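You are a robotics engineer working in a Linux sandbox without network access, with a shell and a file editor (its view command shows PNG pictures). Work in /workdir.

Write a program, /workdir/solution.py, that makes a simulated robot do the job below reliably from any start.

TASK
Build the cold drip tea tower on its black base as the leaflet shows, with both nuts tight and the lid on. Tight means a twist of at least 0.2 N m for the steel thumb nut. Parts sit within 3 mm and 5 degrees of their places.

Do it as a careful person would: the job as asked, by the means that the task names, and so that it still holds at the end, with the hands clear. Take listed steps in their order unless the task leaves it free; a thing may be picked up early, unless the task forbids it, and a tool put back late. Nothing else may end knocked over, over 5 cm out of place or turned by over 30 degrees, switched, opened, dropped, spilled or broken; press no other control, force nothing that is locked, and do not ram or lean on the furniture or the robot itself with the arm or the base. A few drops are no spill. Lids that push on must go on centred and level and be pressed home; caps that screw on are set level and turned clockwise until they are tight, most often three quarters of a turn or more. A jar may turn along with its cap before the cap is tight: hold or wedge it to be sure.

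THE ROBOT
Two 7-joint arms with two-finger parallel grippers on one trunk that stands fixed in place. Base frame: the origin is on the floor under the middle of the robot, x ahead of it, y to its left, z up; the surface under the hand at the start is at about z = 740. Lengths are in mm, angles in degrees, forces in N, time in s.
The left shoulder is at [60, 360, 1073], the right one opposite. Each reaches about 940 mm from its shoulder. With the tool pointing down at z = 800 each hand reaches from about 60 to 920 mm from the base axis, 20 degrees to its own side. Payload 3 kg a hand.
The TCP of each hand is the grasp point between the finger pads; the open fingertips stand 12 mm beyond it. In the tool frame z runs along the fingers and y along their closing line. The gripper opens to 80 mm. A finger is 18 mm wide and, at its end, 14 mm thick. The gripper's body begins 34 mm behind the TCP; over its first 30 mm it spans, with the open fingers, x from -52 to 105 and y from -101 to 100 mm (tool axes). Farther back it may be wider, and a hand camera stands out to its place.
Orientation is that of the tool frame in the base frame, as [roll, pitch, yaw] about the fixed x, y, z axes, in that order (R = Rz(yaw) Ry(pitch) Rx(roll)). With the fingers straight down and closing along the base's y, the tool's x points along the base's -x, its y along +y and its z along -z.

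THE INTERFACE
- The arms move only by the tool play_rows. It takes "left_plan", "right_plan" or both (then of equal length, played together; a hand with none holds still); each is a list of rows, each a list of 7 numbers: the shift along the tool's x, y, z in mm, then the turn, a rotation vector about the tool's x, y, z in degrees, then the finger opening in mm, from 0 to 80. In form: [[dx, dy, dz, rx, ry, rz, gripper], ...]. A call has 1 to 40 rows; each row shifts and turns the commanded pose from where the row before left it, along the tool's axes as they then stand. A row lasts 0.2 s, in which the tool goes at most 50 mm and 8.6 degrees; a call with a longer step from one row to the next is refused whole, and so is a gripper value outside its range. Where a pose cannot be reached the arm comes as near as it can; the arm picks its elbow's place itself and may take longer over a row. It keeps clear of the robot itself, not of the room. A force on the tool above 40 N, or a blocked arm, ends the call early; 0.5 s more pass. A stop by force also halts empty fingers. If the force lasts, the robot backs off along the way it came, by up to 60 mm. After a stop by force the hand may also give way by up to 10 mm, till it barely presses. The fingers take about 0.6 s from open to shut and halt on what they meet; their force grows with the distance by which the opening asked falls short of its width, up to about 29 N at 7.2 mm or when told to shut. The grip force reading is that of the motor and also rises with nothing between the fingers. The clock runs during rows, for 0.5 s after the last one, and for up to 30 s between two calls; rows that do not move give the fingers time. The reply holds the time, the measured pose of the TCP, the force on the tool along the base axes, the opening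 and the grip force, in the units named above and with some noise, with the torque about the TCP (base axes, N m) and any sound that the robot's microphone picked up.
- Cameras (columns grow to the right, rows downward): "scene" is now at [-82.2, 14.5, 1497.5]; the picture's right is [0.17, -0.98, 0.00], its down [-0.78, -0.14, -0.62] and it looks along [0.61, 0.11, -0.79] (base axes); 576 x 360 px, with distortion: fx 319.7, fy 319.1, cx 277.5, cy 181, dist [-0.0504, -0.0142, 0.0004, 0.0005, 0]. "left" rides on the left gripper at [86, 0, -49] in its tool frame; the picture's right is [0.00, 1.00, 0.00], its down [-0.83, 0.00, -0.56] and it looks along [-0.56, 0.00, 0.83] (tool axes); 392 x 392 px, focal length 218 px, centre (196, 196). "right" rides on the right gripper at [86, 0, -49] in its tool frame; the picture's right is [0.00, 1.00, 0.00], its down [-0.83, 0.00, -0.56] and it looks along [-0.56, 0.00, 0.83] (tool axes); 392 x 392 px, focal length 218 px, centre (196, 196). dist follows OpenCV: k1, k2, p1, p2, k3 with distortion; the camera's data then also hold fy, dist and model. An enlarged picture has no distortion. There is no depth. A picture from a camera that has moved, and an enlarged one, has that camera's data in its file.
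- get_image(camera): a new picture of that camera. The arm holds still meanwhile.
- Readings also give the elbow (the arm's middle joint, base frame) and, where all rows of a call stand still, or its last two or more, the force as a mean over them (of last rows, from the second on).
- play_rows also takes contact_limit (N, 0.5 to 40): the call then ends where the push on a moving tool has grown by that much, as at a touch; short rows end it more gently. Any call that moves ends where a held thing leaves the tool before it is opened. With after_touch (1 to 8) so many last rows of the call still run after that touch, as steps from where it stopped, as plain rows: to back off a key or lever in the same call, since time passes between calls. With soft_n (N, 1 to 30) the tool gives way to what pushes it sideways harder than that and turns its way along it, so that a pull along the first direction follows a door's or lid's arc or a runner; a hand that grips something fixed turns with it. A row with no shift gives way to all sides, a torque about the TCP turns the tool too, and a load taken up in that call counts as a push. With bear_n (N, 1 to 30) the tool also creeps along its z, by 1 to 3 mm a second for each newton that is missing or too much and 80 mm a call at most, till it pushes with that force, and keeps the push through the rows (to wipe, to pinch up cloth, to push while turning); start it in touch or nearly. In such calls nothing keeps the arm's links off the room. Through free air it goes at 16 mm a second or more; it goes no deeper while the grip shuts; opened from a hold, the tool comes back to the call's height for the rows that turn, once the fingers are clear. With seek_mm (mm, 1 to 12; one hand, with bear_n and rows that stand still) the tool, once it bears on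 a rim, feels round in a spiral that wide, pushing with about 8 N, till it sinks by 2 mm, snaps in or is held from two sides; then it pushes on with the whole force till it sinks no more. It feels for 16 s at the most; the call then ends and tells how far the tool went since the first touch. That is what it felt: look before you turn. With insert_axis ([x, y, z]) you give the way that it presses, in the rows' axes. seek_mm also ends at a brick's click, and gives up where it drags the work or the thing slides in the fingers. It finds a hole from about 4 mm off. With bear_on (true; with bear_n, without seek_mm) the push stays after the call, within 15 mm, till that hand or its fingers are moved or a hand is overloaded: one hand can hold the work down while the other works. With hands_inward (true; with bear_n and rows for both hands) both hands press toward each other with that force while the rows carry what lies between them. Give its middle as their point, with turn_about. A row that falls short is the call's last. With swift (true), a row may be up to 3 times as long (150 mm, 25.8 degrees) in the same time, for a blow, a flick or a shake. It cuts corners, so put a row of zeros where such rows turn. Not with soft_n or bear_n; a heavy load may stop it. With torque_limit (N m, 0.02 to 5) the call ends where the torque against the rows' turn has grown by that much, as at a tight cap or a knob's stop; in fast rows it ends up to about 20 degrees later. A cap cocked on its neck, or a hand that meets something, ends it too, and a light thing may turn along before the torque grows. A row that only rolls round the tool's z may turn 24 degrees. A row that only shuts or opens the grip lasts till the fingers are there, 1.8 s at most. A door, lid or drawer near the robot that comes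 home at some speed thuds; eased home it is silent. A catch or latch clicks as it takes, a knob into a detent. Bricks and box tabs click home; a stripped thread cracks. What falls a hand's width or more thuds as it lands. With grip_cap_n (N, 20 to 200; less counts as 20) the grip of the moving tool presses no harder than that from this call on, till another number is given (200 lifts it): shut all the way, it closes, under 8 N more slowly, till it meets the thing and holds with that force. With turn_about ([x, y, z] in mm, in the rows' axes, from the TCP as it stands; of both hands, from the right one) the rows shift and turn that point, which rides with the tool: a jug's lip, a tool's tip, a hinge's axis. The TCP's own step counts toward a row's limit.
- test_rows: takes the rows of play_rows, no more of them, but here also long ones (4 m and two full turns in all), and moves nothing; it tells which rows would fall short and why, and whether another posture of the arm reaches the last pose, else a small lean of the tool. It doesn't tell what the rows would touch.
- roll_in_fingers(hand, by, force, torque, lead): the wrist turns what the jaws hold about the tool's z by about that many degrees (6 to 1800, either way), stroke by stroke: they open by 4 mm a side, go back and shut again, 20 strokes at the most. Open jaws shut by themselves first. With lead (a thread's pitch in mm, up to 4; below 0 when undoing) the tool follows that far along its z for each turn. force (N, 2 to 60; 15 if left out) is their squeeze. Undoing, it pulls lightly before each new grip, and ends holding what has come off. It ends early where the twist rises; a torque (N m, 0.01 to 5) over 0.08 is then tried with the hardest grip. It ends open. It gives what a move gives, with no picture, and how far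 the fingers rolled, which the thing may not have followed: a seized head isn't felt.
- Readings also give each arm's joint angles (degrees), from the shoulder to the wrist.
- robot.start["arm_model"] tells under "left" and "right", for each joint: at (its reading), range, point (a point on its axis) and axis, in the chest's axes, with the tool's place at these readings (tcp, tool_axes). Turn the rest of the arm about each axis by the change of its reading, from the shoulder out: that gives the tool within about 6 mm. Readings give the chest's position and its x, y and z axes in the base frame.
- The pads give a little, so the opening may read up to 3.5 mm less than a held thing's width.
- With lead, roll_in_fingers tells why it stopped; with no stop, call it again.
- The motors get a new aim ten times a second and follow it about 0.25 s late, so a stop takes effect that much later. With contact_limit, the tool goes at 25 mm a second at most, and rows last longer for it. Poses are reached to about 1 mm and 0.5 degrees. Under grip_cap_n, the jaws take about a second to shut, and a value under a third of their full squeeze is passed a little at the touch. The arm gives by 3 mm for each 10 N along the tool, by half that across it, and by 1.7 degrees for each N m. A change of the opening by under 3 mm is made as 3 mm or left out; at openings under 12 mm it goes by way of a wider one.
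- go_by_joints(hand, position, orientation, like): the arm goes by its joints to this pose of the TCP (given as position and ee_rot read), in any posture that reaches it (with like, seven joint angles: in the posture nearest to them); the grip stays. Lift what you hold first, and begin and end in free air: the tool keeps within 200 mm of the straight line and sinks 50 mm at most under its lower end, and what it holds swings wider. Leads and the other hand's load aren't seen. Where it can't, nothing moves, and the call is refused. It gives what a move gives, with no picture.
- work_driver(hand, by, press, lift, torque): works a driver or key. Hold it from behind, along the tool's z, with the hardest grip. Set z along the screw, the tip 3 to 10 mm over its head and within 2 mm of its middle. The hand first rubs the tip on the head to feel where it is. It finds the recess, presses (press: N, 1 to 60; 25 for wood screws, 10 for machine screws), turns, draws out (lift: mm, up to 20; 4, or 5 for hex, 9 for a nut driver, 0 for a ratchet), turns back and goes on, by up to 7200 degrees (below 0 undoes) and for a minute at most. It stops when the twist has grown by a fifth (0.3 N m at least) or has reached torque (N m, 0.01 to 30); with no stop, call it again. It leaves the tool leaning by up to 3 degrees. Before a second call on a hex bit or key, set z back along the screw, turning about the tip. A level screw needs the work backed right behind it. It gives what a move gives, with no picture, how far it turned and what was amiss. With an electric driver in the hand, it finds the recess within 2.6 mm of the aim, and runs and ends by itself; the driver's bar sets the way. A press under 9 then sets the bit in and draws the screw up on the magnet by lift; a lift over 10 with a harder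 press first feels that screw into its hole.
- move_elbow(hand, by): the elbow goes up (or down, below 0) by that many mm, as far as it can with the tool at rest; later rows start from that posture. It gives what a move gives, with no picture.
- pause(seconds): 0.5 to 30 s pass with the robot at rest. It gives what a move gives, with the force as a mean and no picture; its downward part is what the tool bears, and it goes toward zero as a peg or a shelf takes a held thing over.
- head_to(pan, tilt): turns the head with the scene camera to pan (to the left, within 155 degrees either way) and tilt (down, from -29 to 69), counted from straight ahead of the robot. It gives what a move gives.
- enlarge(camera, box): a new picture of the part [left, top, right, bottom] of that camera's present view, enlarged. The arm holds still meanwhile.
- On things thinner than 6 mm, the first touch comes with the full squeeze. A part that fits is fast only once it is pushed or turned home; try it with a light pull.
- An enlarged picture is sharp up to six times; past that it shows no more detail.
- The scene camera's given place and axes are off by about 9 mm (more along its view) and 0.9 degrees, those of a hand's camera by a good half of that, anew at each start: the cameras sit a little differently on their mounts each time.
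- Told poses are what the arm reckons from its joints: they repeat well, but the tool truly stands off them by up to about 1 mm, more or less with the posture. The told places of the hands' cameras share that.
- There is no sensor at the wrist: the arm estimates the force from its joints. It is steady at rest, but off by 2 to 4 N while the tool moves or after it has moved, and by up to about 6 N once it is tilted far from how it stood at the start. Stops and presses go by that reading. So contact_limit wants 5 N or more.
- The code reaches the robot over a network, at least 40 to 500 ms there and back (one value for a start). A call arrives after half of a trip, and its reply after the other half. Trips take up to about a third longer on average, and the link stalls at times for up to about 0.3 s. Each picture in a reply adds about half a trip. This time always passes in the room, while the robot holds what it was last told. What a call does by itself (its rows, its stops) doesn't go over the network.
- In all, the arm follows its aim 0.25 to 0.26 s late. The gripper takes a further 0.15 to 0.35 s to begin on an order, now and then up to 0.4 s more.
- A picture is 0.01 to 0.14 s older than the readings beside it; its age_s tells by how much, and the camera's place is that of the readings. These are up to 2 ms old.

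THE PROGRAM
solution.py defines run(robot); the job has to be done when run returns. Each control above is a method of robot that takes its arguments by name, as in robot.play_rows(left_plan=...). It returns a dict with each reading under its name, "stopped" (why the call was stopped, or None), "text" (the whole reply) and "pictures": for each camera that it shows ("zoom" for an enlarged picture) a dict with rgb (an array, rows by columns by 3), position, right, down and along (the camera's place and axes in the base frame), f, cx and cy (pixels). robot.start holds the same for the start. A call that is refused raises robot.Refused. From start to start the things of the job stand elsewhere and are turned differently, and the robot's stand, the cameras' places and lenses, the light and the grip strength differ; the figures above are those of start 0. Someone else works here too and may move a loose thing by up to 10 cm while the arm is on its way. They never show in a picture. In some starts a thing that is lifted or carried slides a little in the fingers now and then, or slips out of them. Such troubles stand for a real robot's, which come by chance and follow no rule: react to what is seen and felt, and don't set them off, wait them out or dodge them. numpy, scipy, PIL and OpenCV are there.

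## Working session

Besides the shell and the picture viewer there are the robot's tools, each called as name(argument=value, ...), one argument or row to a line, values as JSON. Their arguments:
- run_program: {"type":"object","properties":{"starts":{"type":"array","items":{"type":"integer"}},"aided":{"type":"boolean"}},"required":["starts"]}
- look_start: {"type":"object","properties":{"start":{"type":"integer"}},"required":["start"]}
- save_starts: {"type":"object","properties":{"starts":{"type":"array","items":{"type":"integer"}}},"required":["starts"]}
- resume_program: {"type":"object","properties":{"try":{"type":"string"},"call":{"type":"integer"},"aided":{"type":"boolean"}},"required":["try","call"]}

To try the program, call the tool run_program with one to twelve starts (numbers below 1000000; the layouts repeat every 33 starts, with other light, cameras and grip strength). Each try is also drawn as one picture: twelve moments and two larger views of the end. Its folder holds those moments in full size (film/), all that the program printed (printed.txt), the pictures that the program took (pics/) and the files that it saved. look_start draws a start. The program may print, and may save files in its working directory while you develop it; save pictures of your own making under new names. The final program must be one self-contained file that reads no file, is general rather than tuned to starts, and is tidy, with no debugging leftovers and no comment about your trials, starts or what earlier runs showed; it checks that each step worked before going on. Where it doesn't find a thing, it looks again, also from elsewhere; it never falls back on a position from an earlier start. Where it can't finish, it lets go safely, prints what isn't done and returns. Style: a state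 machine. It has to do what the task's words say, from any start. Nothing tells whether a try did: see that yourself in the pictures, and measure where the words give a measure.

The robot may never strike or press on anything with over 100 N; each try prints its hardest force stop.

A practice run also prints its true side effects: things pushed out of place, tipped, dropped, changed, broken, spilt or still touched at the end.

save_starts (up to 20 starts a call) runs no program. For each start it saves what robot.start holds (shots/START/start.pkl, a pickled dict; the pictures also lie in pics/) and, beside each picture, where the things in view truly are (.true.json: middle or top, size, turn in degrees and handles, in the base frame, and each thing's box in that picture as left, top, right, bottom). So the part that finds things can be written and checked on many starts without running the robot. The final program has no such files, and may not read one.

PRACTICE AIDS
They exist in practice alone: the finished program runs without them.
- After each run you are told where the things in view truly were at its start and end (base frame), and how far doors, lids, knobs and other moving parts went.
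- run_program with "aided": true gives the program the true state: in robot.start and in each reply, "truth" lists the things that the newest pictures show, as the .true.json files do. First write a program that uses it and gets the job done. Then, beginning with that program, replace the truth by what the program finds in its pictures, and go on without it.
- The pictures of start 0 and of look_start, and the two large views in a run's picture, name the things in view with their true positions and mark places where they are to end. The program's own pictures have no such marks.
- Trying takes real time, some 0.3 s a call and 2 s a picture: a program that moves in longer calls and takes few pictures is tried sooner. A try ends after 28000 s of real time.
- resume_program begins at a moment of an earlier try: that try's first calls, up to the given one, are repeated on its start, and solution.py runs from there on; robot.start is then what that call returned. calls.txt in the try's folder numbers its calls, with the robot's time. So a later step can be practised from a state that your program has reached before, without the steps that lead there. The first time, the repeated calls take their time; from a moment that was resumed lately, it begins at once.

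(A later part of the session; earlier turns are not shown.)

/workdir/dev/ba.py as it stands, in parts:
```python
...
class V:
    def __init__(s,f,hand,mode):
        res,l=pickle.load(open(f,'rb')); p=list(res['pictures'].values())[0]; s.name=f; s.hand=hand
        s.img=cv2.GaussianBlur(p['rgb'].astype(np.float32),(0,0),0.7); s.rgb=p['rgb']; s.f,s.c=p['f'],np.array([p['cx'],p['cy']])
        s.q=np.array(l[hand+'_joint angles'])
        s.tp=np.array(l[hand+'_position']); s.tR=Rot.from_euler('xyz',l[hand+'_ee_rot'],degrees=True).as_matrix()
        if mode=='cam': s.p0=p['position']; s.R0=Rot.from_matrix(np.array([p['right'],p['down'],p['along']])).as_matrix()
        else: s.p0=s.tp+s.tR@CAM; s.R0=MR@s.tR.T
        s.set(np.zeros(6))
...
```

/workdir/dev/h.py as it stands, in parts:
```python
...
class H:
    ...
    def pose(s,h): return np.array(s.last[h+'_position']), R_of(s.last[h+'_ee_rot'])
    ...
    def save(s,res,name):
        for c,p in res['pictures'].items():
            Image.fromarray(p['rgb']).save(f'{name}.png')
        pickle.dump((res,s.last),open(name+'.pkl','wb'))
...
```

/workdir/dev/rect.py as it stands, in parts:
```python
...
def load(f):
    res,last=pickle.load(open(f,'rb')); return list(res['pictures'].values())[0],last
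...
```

run_program(
  starts=[0],
)

```text
start 0: the program ran to its end; ended at 129 s after 75 calls; force stops 0; side effects: none; picture: runs/008_start0/film.png
truly, at the start (base frame, mm): tea tower base middle [459.0, 181.0, 852.0], turned 8.0 degrees; amber tea flask middle [665.0, 319.0, 773.0], turned 128.0 degrees; green leaf glass middle [815.0, 232.0, 778.0], turned 8.0 degrees; blue water glass middle [275.0, 245.0, 786.0], turned -36.0 degrees; dark lower shelf middle [627.0, 156.0, 747.0], turned 96.0 degrees; pale upper shelf middle [800.0, -11.0, 747.0], turned -167.0 degrees; leaf sieve middle [295.0, 127.0, 769.0], turned -129.0 degrees; wooden tower lid middle [513.0, -10.0, 756.0], turned 109.0 degrees; steel thumb nut middle [717.0, 172.0, 748.0], turned -129.0 degrees; steel thumb nut middle [432.0, 52.0, 748.0], turned 73.0 degrees; tea tower leaflet middle [681.0, 489.0, 873.0], turned 3.0 degrees
truly, at the end (base frame, mm): tea tower base middle [459.0, 181.0, 852.0], turned 8.0 degrees; amber tea flask middle [665.0, 319.0, 773.0], turned 128.0 degrees; green leaf glass middle [815.0, 232.0, 778.0], turned 8.0 degrees; blue water glass middle [275.0, 245.0, 786.0], turned -36.0 degrees; dark lower shelf middle [627.0, 156.0, 747.0], turned 96.0 degrees; pale upper shelf middle [800.0, -11.0, 747.0], turned -167.0 degrees; leaf sieve middle [295.0, 127.0, 769.0], turned -129.0 degrees; wooden tower lid middle [513.0, -10.0, 756.0], turned 109.0 degrees; steel thumb nut middle [717.0, 172.0, 748.0], turned -129.0 degrees; steel thumb nut middle [432.0, 52.0, 748.0], turned 73.0 degrees
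3] M [-0.05, -0.01, 0.04] w 80.0 0.1 [-25.4, 92.5, 59.7, 44.2, -94.2, 25.6, -146.4] None []
[373.9, -430.2, 1018.0]
113.0 right [ 955. -360.  803.] [954.3, -360.1, 802.5] [-179.5, -45.0, -0.6] F [-1.4, 2.6, 0.4] M [-0.14, -0.15, -0.07] w 80.0 0.0 [-21.5, 95.6, 62.2, 36.5, -90.7, 26.3, -152.2] None []
[376.0, -405.9, 1003.9]
114.0 right [ 960. -360.  803.] [960.0, -360.3, 802.6] [179.8, -45.1, -0.1] F [-1.9, 2.8, -0.4] M [-0.16, -0.26, -0.12] w 80.0 0.1 [-16.3, 98.8, 65.3, 27.0, -87.0, 27.2, -159.5] None []
[376.0, -374.2, 990.0]
116.7 right [ 965. -360.  803.] [964.0, -359.1, 804.4] [179.8, -45.1, 0.4] F [-1.6, 1.8, -0.6] M [-0.03, -0.35, -0.08] w 80.0 0.0 [-0.6, 90.1, 2.0, 27.0, -2.8, 17.7, -179.4] None []
[376.2, -359.9, 989.9]
117.9 right [ 970. -360.  803.] [963.9, -359.0, 804.2] [179.7, -45.2, 0.5] F [-1.5, 1.6, -0.5] M [-0.02, -0.34, -0.07] w 80.0 0.1 [-0.6, 90.2, 1.9, 27.0, -2.9, 17.7, -179.4] None ['right hand out of reach, approached as far as the arm can: row 1 (row 1: the arm is stretched; short by 8.0 mm and 0.0 degrees)']
[376.2, -359.9, 989.9]
119.1 right [ 955. -360.  830.] [955.0, -360.1, 829.0] [-179.8, -45.0, 0.1] F [-0.5, 1.8, 0.8] M [-0.13, -0.04, -0.01] w 80.0 0.1 [-1.4, 75.8, 2.3, 50.0, -4.1, 9.3, -178.3] None []
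120.7 right [ 850. -360.  900.] [850.0, -359.9, 899.8] [-179.9, -45.0, -0.3] F [0.9, 0.7, 0.6] M [0.05, 0.03, 0.05] w 80.0 0.0 [-0.2, 45.0, -0.8, 97.4, -6.8, -7.4, -173.2] None []
123.4 right [ 600. -360. 1050.] [599.6, -359.5, 1051.1] [179.9, -0.1, -9.9] F [0.9, 0.7, -0.2] M [0.1, 0.05, -0.02] w 80.0 0.1 [2.4, -0.3, -2.3, 121.9, -0.1, 58.3, -170.0] None []
128.5 right  [600.1, -299.5, 1050.4] [-179.9, 0.0, -179.9] F [-0.7, 0.9, -0.3] M [0.07, -0.12, 0.05] w 80.0 0.1 [5.6, 0.5, 0.9, 121.1, -0.1, 58.4, 6.3] None []
t: 128.5
left_position: [330.0, 519.8, 1149.4]
left_ee_rot: [-180.0, 0.0, 180.0]
left_wrist_force: [-1.9, -0.8, 0.8]
left_moment: [0.06, 0.03, 0.15]
left_gripper_width: 80.0
left_gripper_force: 0.1
left_joint angles: [-15.2, -46.5, -11.8, 146.9, -8.6, 79.1, -21.7]
left_elbow: [-111.9, 331.0, 1348.8]
right_position: [600.1, -299.5, 1050.4]
right_ee_rot: [-179.9, 0.0, -179.9]
right_wrist_force: [-0.7, 0.9, -0.3]
right_moment: [0.07, -0.12, 0.05]
right_gripper_width: 80.0
right_gripper_force: 0.1
right_joint angles: [5.6, 0.5, 0.9, 121.1, -0.1, 58.4, 6.3]
right_elbow: [145.0, -350.9, 1387.9]
chest position: [-0.2, 0.1, 1073.3]
chest axes: [[1.0, 0.0, 0.0], [0.0, 1.0, 0.0], [0.0, 0.0, 1.0]]
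head pan, tilt: [10.0, 52.0]
```

```bash
cd /workdir; head -c 9000 runs/008*/printed.txt
```

```text
1.9 left [ 330.  520. 1150.] [329.6, 520.1, 1150.0] [-179.8, 0.1, -180.0] F [-0.8, -1.1, -0.9] M [0.04, -0.13, 0.04] w 80.0 0.0 [-15.2, -46.6, -11.9, 146.9, -8.6, 79.1, -21.8] None []
arrive 6.7 [-0.2 -0.1  0.5] [-0.01  0.22 -0.1 ] [-0.5, 2.2, 0.1] None
 fix 7.9 [-0.3  0.1  0.9] [ 0.11 -0.4  -0.2 ] [0.6, 1.8, -0.1] None
 fix 9.1 [-0.4  0.3 -0.6] [-0.01  0.22  0.3 ] [-2.7, 0.9, 0.1] None
 fix 10.4 [0.5 0.5 0. ] [ 0.04  0.14 -0.2 ] [-1.5, 1.3, -0.9] None
 fix 11.6 [-0.1 -0.9 -0.2] [ 0.01 -0.22  0.2 ] [1.0, 2.2, -0.1] None
 down 12.8 [ 0.1 -0.9  0.1] [ 0.1  -0.17  0.2 ] [0.8, 0.7, 2.2] None
 down 14.0 [ 0.5 -1.  -0.1] [ 0.01 -0.22  0.2 ] [0.3, 1.2, 0.2] None
 down 15.2 [ 0.2 -0.9 -0.2] [ 0.01 -0.22  0.2 ] [-0.2, 2.0, 1.0] None
 down 16.4 [ 0.5 -0.6  0.1] [ 0.01 -0.22  0.2 ] [-0.3, 1.5, 2.3] None
 down+fix 17.6 [-0.3  0.1  0. ] [ 0.01 -0.22  0.2 ] [0.0, 1.5, 2.2] None
 down+fix 18.9 [0.  0.2 0.3] [-0.01  0.22  0.2 ] [-1.2, 2.6, 3.1] None
 down+fix 20.1 [ 0.1 -0.8 -0.3] [-0.01  0.22 -0.3 ] [-0.5, 1.8, 1.4] None
 down+fix 21.3 [-0.3  0.5  0. ] [ 0.01 -0.22  0.2 ] [-1.1, 0.7, 1.1] None
 down+fix 22.5 [ 0.1  0.5 -0.5] [-0.01  0.22 -0.3 ] [-0.1, 1.5, 0.0] None
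 fix pos 23.5 [ 0.3 -0.6  1.1] [-0.01  0.22 -0.3 ] [-0.3, 2.7, 0.8] None
 fix pos 24.5 [ 0.1  0.4 -0.3] [-0.01  0.22 -0.3 ] [0.6, 1.9, 0.2] None
 fix pos 25.5 [ 0.1  0.4 -0.1] [-0.01  0.22 -0.3 ] [0.5, 1.8, 0.2] None
 long down 28.7 [-0.2 -0.4 -0.1] [-0.01  0.22 -0.3 ] [-0.8, 1.7, 1.3] None
arrive 33.6 [-0.3 -0.3  1.2] [ 0.08 -0.06 -0.2 ] [-0.1, 1.6, -0.6] None
 fix 34.9 [-0.1  0.   0.7] [-0.  -0.  -0.1] [0.9, 0.7, -0.3] None
 fix 36.1 [-0.1  0.8  0.8] [-0.   0.   0.4] [0.3, 1.0, -0.6] None
 fix 37.3 [-0.3 -0.2 -0.4] [-0.  -0.  -0.1] [-1.0, 0.7, -1.0] None
 fix 38.6 [ 0.8 -0.2 -0.3] [-0.  -0.  -0.1] [-1.0, 0.8, -0.2] None
 down 39.8 [ 0.8 -0.1 -0.7] [-0.  -0.  -0.1] [-0.5, -0.5, 1.7] None
 down 41.0 [ 0.2 -0.2 -0.1] [ 0.08 -0.06 -0.1 ] [-2.2, 1.9, 0.6] None
 down 42.2 [ 0.4 -0.3 -0.8] [-0.  -0.  -0.1] [-1.3, 1.4, 2.1] None
 down 43.4 [ 0.4 -0.1 -0.2] [ 0.08 -0.06 -0.1 ] [0.4, 1.6, 0.5] None
 down+fix 44.7 [ 0.  -0.3  0. ] [-0.  -0.  -0.1] [0.2, 0.7, 0.7] None
 down+fix 45.9 [ 0.2 -0.4 -0.2] [-0.  -0.  -0.1] [1.2, 0.1, 1.0] None
 down+fix 47.1 [ 0.   0.7 -0.1] [-0.  -0.  -0.1] [-0.5, -0.4, 1.3] None
 down+fix 48.3 [ 0.3 -0.3  0. ] [ 0.  -0.   0.5] [-0.9, -1.0, 1.4] None
 down+fix 49.5 [-0.5  0.5 -0.3] [-0.   0.  -0.1] [-0.8, 1.0, 2.1] None
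 fix pos 50.6 [-0.8  0.   0. ] [-0.   0.  -0.1] [-1.4, 0.4, 1.3] None
 fix pos 51.6 [ 0.4 -0.1  0.1] [-0.   0.  -0.1] [-2.3, 0.8, 1.7] None
 fix pos 52.6 [ 0.4 -0.1  0.1] [-0.   0.  -0.1] [-2.5, 0.6, 1.8] None
 long down 55.8 [ 0.4  0.  -0.3] [-0.   0.  -0.1] [-0.7, 0.2, 1.6] None
arrive 60.6 [-0.2  0.4  2.2] [0.05 0.31 0.1 ] [-1.3, 2.1, 1.1] None
 fix 61.8 [-0.3 -0.7  0.2] [ 0.15 -0.28 -0.1 ] [-0.7, 1.2, 1.9] None
 fix 63.0 [ 0.6  0.7 -0.1] [ 0.15 -0.28 -0.1 ] [-0.2, 1.2, 0.7] None
 fix 64.3 [-0.5 -0.3 -0.1] [-0.43  0.13 -0.1 ] [-0.9, 1.0, 2.0] None
 fix 65.5 [-0.5 -0.4  0. ] [ 0.06  0.21 -0.1 ] [-1.0, 1.2, 1.7] None
 down 66.7 [-0.2 -0.1  0.1] [ 0.06  0.21 -0.1 ] [-0.8, 0.4, 2.2] None
 down 68.0 [-0.5 -0.1  0.1] [ 0.06  0.21 -0.1 ] [-0.6, 0.9, 2.8] None
 down 69.2 [0. 0. 0.] [ 0.06  0.21 -0.1 ] [-1.0, 1.4, 1.9] None
 down 70.4 [-0.2 -0.2  0.2] [ 0.06  0.21 -0.1 ] [-0.5, 1.0, 1.3] None
 down+fix 71.6 [-0.1 -0.1  0.1] [ 0.06  0.21 -0.1 ] [-1.4, 1.4, 1.8] None
 down+fix 72.8 [ 0.1  0.1 -0.7] [ 0.12 -0.08  0.3 ] [0.3, 1.6, 2.0] None
 down+fix 74.0 [ 0.2 -0.1 -0.2] [ 0.12 -0.08  0.3 ] [-0.8, 1.2, 1.9] None
 down+fix 75.3 [0.2 0.8 0.2] [-0.16 -0.23 -0.1 ] [-0.5, 0.5, 0.9] None
 down+fix 76.5 [-0.2 -0.6  0. ] [-0.16 -0.23 -0.1 ] [-1.3, 1.7, 2.3] None
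 fix pos 77.6 [-0.6  0.3  0. ] [-0.16 -0.23 -0.1 ] [-1.5, 0.9, 2.1] None
 fix pos 78.6 [-0.2 -0.8  0. ] [-0.16 -0.23 -0.1 ] [-1.3, 1.7, 2.1] None
 fix pos 79.6 [ 0.4  0.5 -0.1] [-0.16 -0.23 -0.1 ] [-2.4, 0.3, 0.9] None
 long down 82.8 [0.6 0.7 0.5] [-0.16 -0.23 -0.1 ] [-0.4, 0.9, 1.5] None
82.8 right  [700.6, -249.3, 838.5] [-179.8, -0.2, -80.1] F [-0.4, 0.9, 1.5] M [-0.03, -0.01, -0.1] w 80.0 0.0 [6.7, 35.2, 3.4, 104.4, -3.4, 40.3, -87.9] None []
83.9 right  [700.5, -249.4, 838.3] [-179.8, -0.2, -80.1] F [-0.6, 0.8, 1.9] M [-0.01, -0.03, -0.1] w 80.0 0.0 [6.7, 35.2, 3.4, 104.4, -3.4, 40.3, -87.9] None ['right hand out of reach, approached as far as the arm can: row 1']
[307.1, -326.1, 1283.9]
90.3 right [ 600. -250. 1050.] [599.8, -249.6, 1049.2] [-179.9, -0.1, 80.0] F [0.4, 0.1, 0.5] M [0.09, 0.03, 0.09] w 80.0 0.1 [-65.2, 63.0, 100.9, 114.6, -61.0, 87.9, -208.5] None []
[249.1, -574.9, 1229.8]
91.4 right  [599.8, -249.7, 1049.2] [-179.8, -0.1, 80.0] F [0.5, 0.2, 0.5] M [0.09, 0.03, 0.09] w 80.0 0.1 [-65.2, 63.0, 100.9, 114.6, -61.0, 87.9, -208.5] None ['right hand out of reach, approached as far as the arm can: row 1']
[249.1, -574.9, 1229.8]
94.0 right [ 600. -300. 1050.] [601.0, -301.0, 1051.4] [-179.9, 0.0, 49.9] F [-1.3, 0.8, 0.9] M [0.06, -0.11, -0.09] w 80.0 0.1 [-72.6, 59.3, 100.5, 116.1, -58.0, 85.2, -184.9] None []
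[216.0, -587.9, 1246.8]
96.1 right [ 600. -300. 1050.] [599.7, -301.1, 1050.6] [-179.9, 0.0, 83.0] F [-1.8, 1.5, 1.0] M [-0.05, -0.2, -0.06] w 80.0 0.0 [-58.5, 98.8, 118.6, 114.0, -86.4, 119.6, -208.7] None ['right hand out of reach, approached as far as the arm can: row 6 (row 6: joint 2, 7 at its end (1 is at the shoulder); short by 1.0 mm and 7.0 degrees)']
[288.3, -593.1, 1063.9]
97.2 right  [600.0, -301.2, 1051.6] [-179.9, 0.1, 83.0] F [-1.1, 1.5, 0.7] M [-0.04, -0.11, -0.06] w 80.0 0.1 [-58.4, 98.6, 118.6, 113.9, -86.3, 119.6, -208.7] None ['right hand out of reach, approached as far as the arm can: row 1']
[287.9, -592.9, 1064.9]
102.8 right [ 600. -360. 1050.] [600.1, -359.8, 1048.5] [-179.9, 0.2, -79.9] F [-1.1, 1.8, 1.4] M [-0.01, -0.18, 0.0] w 80.0 0.0 [-77.4, 67.9, 103.5, 116.5, -64.2, 91.2, -58.0] None []
106.1 right [ 600. -360. 1050.] [600.0, -360.3, 1050.1] [180.0, 0.1, 0.0] F [-1.0, 2.2, -1.2] M [-0.14, 0.04, -0.05] w 80.0 0.2 [-74.5, 77.0, 107.2, 115.6, -70.6, 99.4, -135.3] None []
108.5 right [ 850. -360.  880.] [850.1, -360.3, 880.3] [-179.8, -44.7, -0.1] F [-0.7, 1.7, 0.8] M [-0.11, -0.09, -0.05] w 80.0 0.0 [-53.3, 82.6, 73.1, 88.6, -118.5, 39.7, -125.4] None []
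109.9 right [ 900. -360.  803.] [900.7, -360.2, 804.0] [-179.6, -45.3, -0.1] F [-1.2, 1.2, 2.5] M [-0.1, -0.1, -0.1] w 80.0 0.1 [-37.3, 85.8, 59.1, 65.5, -109.9, 26.2, -128.4] None []
[356.0, -497.0, 1054.0]
110.9 right [ 930. -360.  803.] [929.7, -361.9, 802.0] [179.6, -44.8, -0.2] F [-1.4, 0.2, 0.8] M [0.0, -0.22, -0.05] w 80.0 0.0 [-29.7, 88.5, 56.9, 53.0, -99.1, 25.3, -137.8] None []
[370.1, -457.0, 1036.0]
112.0 right [ 945. -360.  803.] [945.5, -358.4, 803.6] [179.8, -45.0, 0.5] F [-0.6, 1.1, 2.3] M [-0.05, -0.01, 0.04] w 80.0 0.1 [-25.4, 92.5, 59.7, 44.2, -94.2, 25.6, -146.4] None []
[373.9, -430.2, 1018.0]
113.0 right [ 955. -360.  803.] [954.3, -360.1, 802.5] [-179.5, -45.0, -0.6] F [-1.4, 2.6, 0.4] M [-0.14, -0.15, -0.07] w 80.0 0.0 [-21.5, 95.6, 62.2, 36.5, -90.7, 26.3, -152.2] None []
[376.0, -405.9, 1003.9]
114.0 right [ 960. -360.  803.] [960.0, -360.3, 802.6] [179.8, -45.1, -0.1] F [-1.9, 2.8, -0.4] M [-0.16, -0.26, -0.12] w 80.0 0.1 [-16.3, 98.8, 65.3, 27.0, -87.0, 27.2, -159.5] None []
[376.0, -374.2, 990.0]
116.7 right [ 965. -360.  803.] [964.0, -359.1, 804.4] [179.8, -45.1, 0.4] F [-1.6, 1.8, -0.6] M [-0.03, -0.35, -0.08] w 80.0 0.0 [-0.6, 90.1, 2.0, 27.0, -2.8, 17.7, -179.4] None []
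[376.2, -359.9, 989.9]
117.9 right [ 970. -360.  803.] [963.9, -359.0, 804.2] [179.7, -45.2, 0.5] F [-1.5, 1.6, -0.5] M [-0.02, -0.34, -0.07] w 80.0 0.1 [-0.6, 90.2, 1.9, 27.0, -2.9, 17.7, -179.4] None ['right hand out of reach, approached as far as the arm can: row 1 (row 1: the arm is stretched; short by 8.0 mm and 0.0 degrees)']
[376.2, -359.9, 989.9]
119.1 right [ 955. -360.  830.] [955.0, -360.1, 829.0] [-179.8, -45.0, 0.1] F [-0.5, 1.8, 0.8] M [-0.13, -0.04, -0.01] w 80.0 0.1 [-1.4, 75.8, 2.3, 50.0, -4.1, 9.3, -178.3] None []
120.7 right [ 850. -360.  900.] [850.0, -359.9, 899.8] [-179.9, -45.0, -0.3] F [0.9, 0.7, 0.6] M [0.05, 0.03, 0.05] w 80.0 0.0 [-0.2, 45.0, -0.8, 97.4, -6.8, -7.4, -173.2] None []
123.4 right [ 600. -360. 1050.] [599.6, -359.5, 1051.1] [179.9, -0.1, -9.9] F [0.9, 0.7, -0.2] M [0.1, 0.05, -0.02] w 80.0 0.1 [2.4, -0.3, -2.3, 121.9, -0.1, 58.3, -170.0] None []
128.5 right  [600.1, -299.5, 1050.4] [-179.9, 0.0, -179.9] F [-0.7, 0.9, -0.3] M [0.07, -0.12, 0.05] w 80.0 0.1 [5.6, 0.5, 0.9, 121.1, -0.1, 58.4, 6.3] None []
t: 128.5
left_position: [330.0, 519.8, 1149.4]
left_ee_rot: [-180.0, 0.0, 180.0]
left_wrist_force: [-1.9, -0.8, 0.8]
left_moment: [0.06, 0.03, 0.15]
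left_gripper_width: 80.0
left_gripper_force: 0.1
left_joint angles: [-15.2, -46.5, -11.8, 146.9, -8.6, 79.1, -21.7]
left_elbow: [-111.9, 331.0, 1348.8]
right_position: [600.1, -299.5, 1050.4]
right_ee_rot: [-179.9, 0.0, -179.9]
right_wrist_force: [-0.7, 0.9, -0.3]
right_moment: [0.07, -0.12, 0.05]
right_gripper_width: 80.0
```

```bash
cd /workdir
cat > dev/col.py <<'EOF'
import pickle,json,numpy as np,cv2
from collections import defaultdict
S=defaultdict(list); tabs=[]
def proj(p,X):
    d=X-p['position']; z=d@p['along']; x=d@p['right']/z; y=d@p['down']/z
    if 'dist' in p:
        r=x*x+y*y; k=1+p['dist'][0]*r+p['dist'][1]*r*r; x=x*k;y=y*k
    return np.c_[p['cx']+p['f']*x,p['cy']+p['f']*y]
for i in range(33):
    s=pickle.load(open(f'shots/{i}/start.pkl','rb'))
    for c in ('scene','left','right'):
        p=s['pictures'][c]; im=p['rgb'].astype(float)+4
        T=json.load(open(f'shots/{i}/pics/000_{c}.true.json'))['things']
        b=[t for t in json.load(open(f'shots/{i}/pics/000_scene.true.json'))['things'] if 'base' in t['name']][0]
        g=np.random.default_rng(0).uniform(-1,1,(2000,3))*[250,200,0]+[b['centre'][0]+60,b['centre'][1]-30,740]
        uv=proj(p,g).astype(int); ok=(uv>=0).all(1)&(uv[:,0]<im.shape[1])&(uv[:,1]<im.shape[0]); 
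        if ok.sum()<300: continue
        L=np.log(im); F=np.dstack([L[...,0]-L[...,1],L[...,2]-L[...,1],L.mean(2)])
        t0=np.median(F[uv[ok,1],uv[ok,0]],0); tabs.append(t0); S['table']+=list(F[uv[ok,1],uv[ok,0]][:60]-t0)
        for t in T:
            l,u,r,d=t['box']
            if c=='scene' and 'nut' in t['name']: continue
            if l<2 or u<2 or r>im.shape[1]-3 or d>im.shape[0]-3: continue
            w,h=r-l,d-u; k=0.3 if 'nut' not in t['name'] else 0.25
            px=F[int(u+k*h):int(d-k*h)+1,int(l+k*w):int(r-k*w)+1].reshape(-1,3)-t0
            S[t['name']]+=list(px[np.random.default_rng(0).integers(0,len(px),40)])
tabs=np.array(tabs); print('table',np.percentile(tabs,[2,10,50,90,98],axis=0).round(2).T)
W=np.full((900,1800,3),255,np.uint8)
cols={'table':(128,128,128),'amber':(0,128,255),'green':(0,180,0),'blue':(255,0,0),'dark':(0,0,160),'pale':(0,220,220),'sieve':(255,0,255),'lid':(0,0,255),'nut':(200,200,0),'base':(0,0,0),'leaflet':(200,150,200)}
for n,v in S.items():
    v=np.array(v); print(n.ljust(20),np.percentile(v,[10,30,50,70,90],axis=0).round(2).T.tolist())
    c=[cols[k] for k in cols if k in n.split()]
    if not c: continue
    for a in v[::2]:
        cv2.circle(W,(int(400+a[0]*400),int(350-a[1]*400)),1,c[0],-1); cv2.circle(W,(int(1300+a[0]*400),int(250-a[2]*300)),1,c[0],-1)
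for x in np.arange(-1,1.3,0.2):
    cv2.putText(W,'%.1f'%x,(int(400+x*400),890),0,0.4,(0,0,0)); cv2.putText(W,'%.1f'%x,(int(1300+x*400),890),0,0.4,(0,0,0))
for y in np.arange(-2,1,0.2):
    cv2.putText(W,'%.1f'%y,(0,int(350-y*400)),0,0.4,(0,0,0)); cv2.putText(W,'%.1f'%y,(900,int(250-y*300)),0,0.4,(0,0,0))
cv2.imwrite('v/m.png',W)
EOF
python3 dev/col.py
```

```text
Traceback (most recent call last):
  File "/workdir/dev/col.py", line 21, in <module>
    l,u,r,d=t['box']
            ~^^^^^^^
KeyError: 'box'
```

View /workdir/v/m.png

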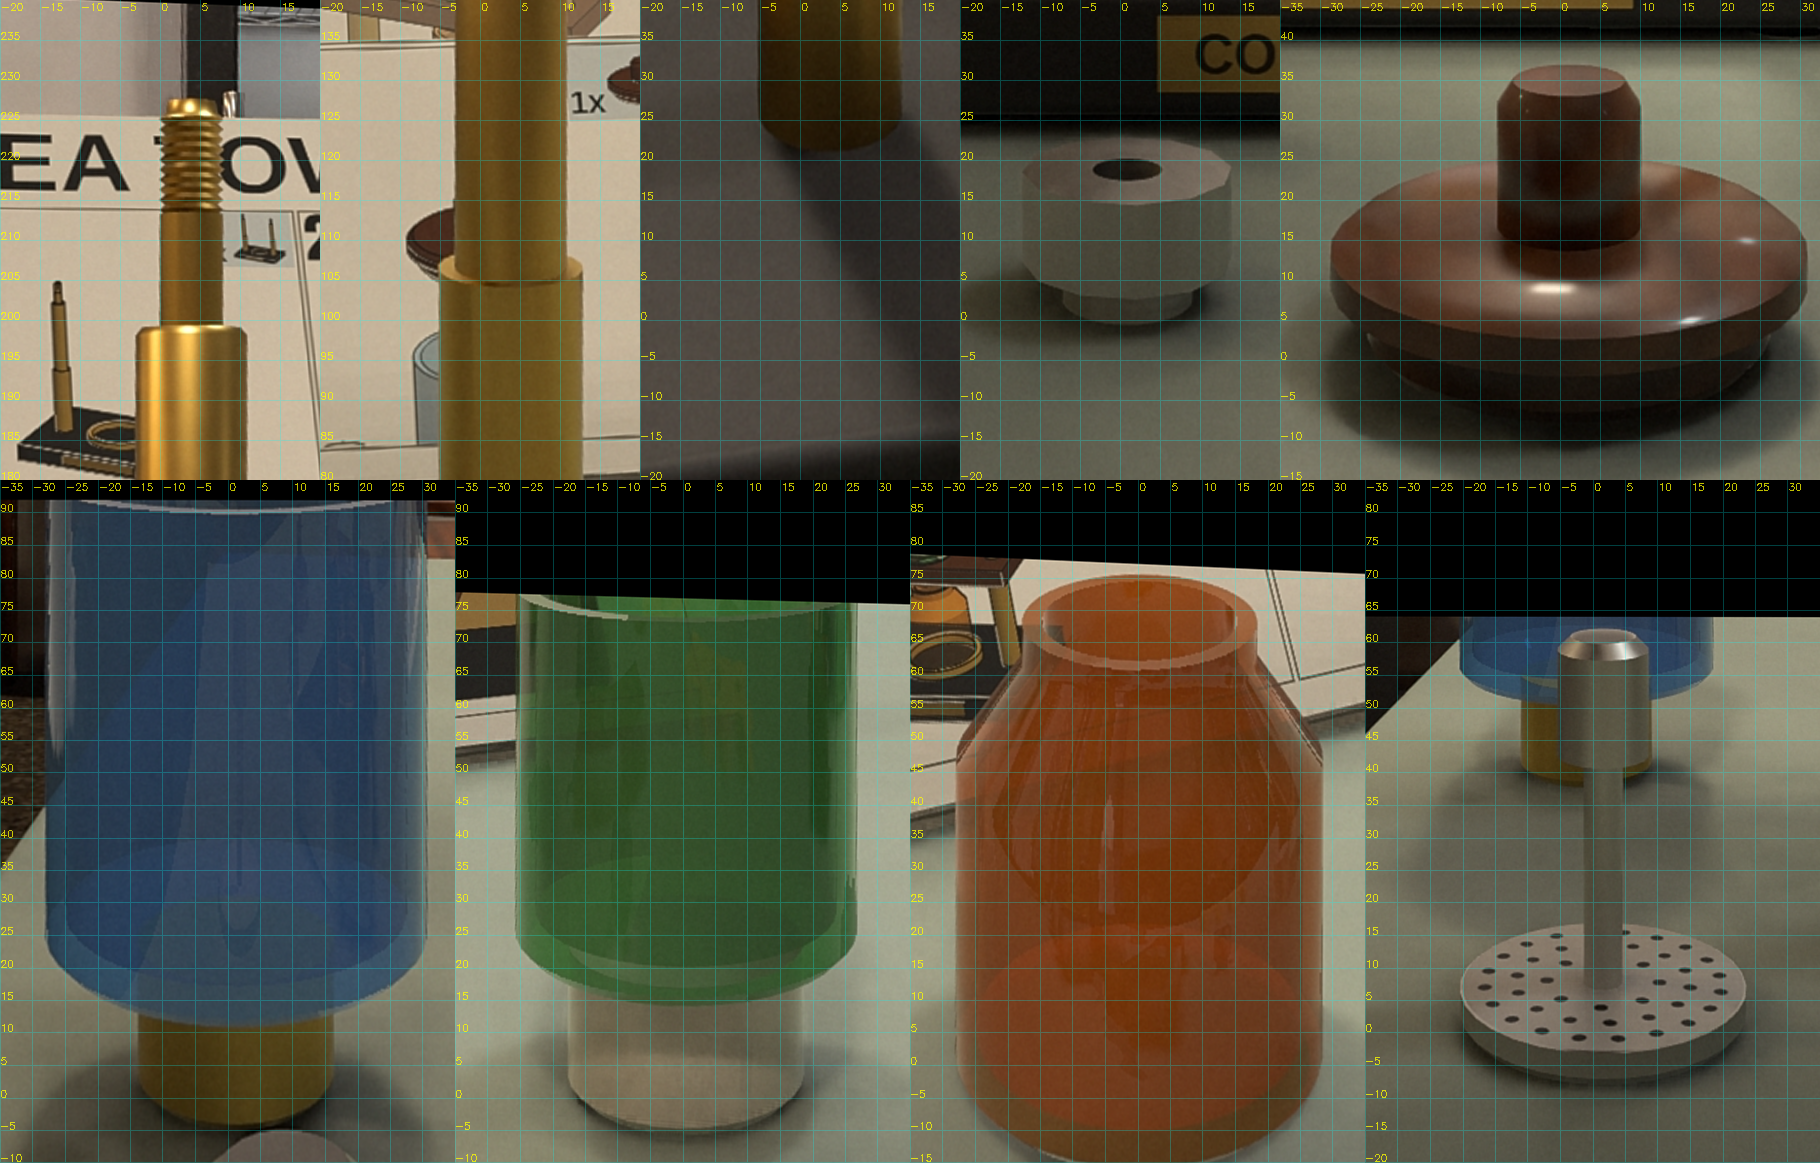

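```bash
cd /workdir; sed -i "s/            l,u,r,d=t\['box'\]/            if 'box' not in t: continue\n            l,u,r,d=t['box']/" dev/col.py; python3 dev/col.py && python3 -c "
from PIL import Image
Image.open('v/m.png').resize((1400,700)).save('v/m.png')"
```

```text
table [[-0.06 -0.01  0.01  0.04  0.07]
 [-0.23 -0.22 -0.19 -0.16 -0.13]
 [ 4.54  4.66  4.79  4.91  5.03]]
table                [[-0.02, -0.01, -0.0, 0.02, 0.22], [-0.27, -0.01, 0.0, 0.01, 0.03], [-0.77, -0.16, 0.0, 0.09, 0.2]]
tea tower base       [[-0.0, 0.05, 0.1, 0.19, 0.29], [-0.75, -0.32, -0.05, 0.01, 0.09], [-1.19, -0.83, -0.69, -0.42, 0.06]]
amber tea flask      [[0.57, 0.63, 0.67, 0.71, 0.76], [-1.04, -0.82, -0.67, -0.58, -0.49], [-0.98, -0.84, -0.75, -0.69, -0.59]]
green leaf glass     [[-0.42, -0.39, -0.37, -0.33, -0.23], [-0.5, -0.46, -0.43, -0.4, -0.32], [-0.83, -0.76, -0.7, -0.64, -0.5]]
blue water glass     [[-0.3, -0.25, -0.22, -0.19, -0.14], [0.27, 0.32, 0.35, 0.37, 0.41], [-0.65, -0.55, -0.48, -0.39, -0.16]]
dark lower shelf     [[0.01, 0.2, 0.3, 0.36, 0.44], [-0.26, -0.14, -0.07, -0.02, 0.02], [-1.01, -0.61, -0.49, -0.39, -0.24]]
pale upper shelf     [[0.11, 0.18, 0.2, 0.21, 0.25], [-0.45, -0.31, -0.29, -0.25, -0.15], [-0.72, -0.06, 0.17, 0.24, 0.31]]
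leaf sieve           [[0.02, 0.05, 0.06, 0.07, 0.09], [-0.02, 0.02, 0.05, 0.07, 0.08], [-0.35, -0.11, 0.09, 0.2, 0.33]]
wooden tower lid     [[0.28, 0.34, 0.38, 0.42, 0.55], [-0.45, -0.2, -0.13, -0.09, -0.03], [-1.27, -0.79, -0.58, -0.46, -0.29]]
tea tower leaflet    [[0.06, 0.08, 0.08, 0.1, 0.14], [-0.09, -0.0, 0.02, 0.03, 0.04], [-0.42, -0.06, 0.13, 0.27, 0.34]]
steel thumb nut      [[0.0, 0.03, 0.04, 0.06, 0.1], [-0.04, 0.05, 0.07, 0.09, 0.14], [-0.71, -0.18, 0.17, 0.39, 0.61]]
```

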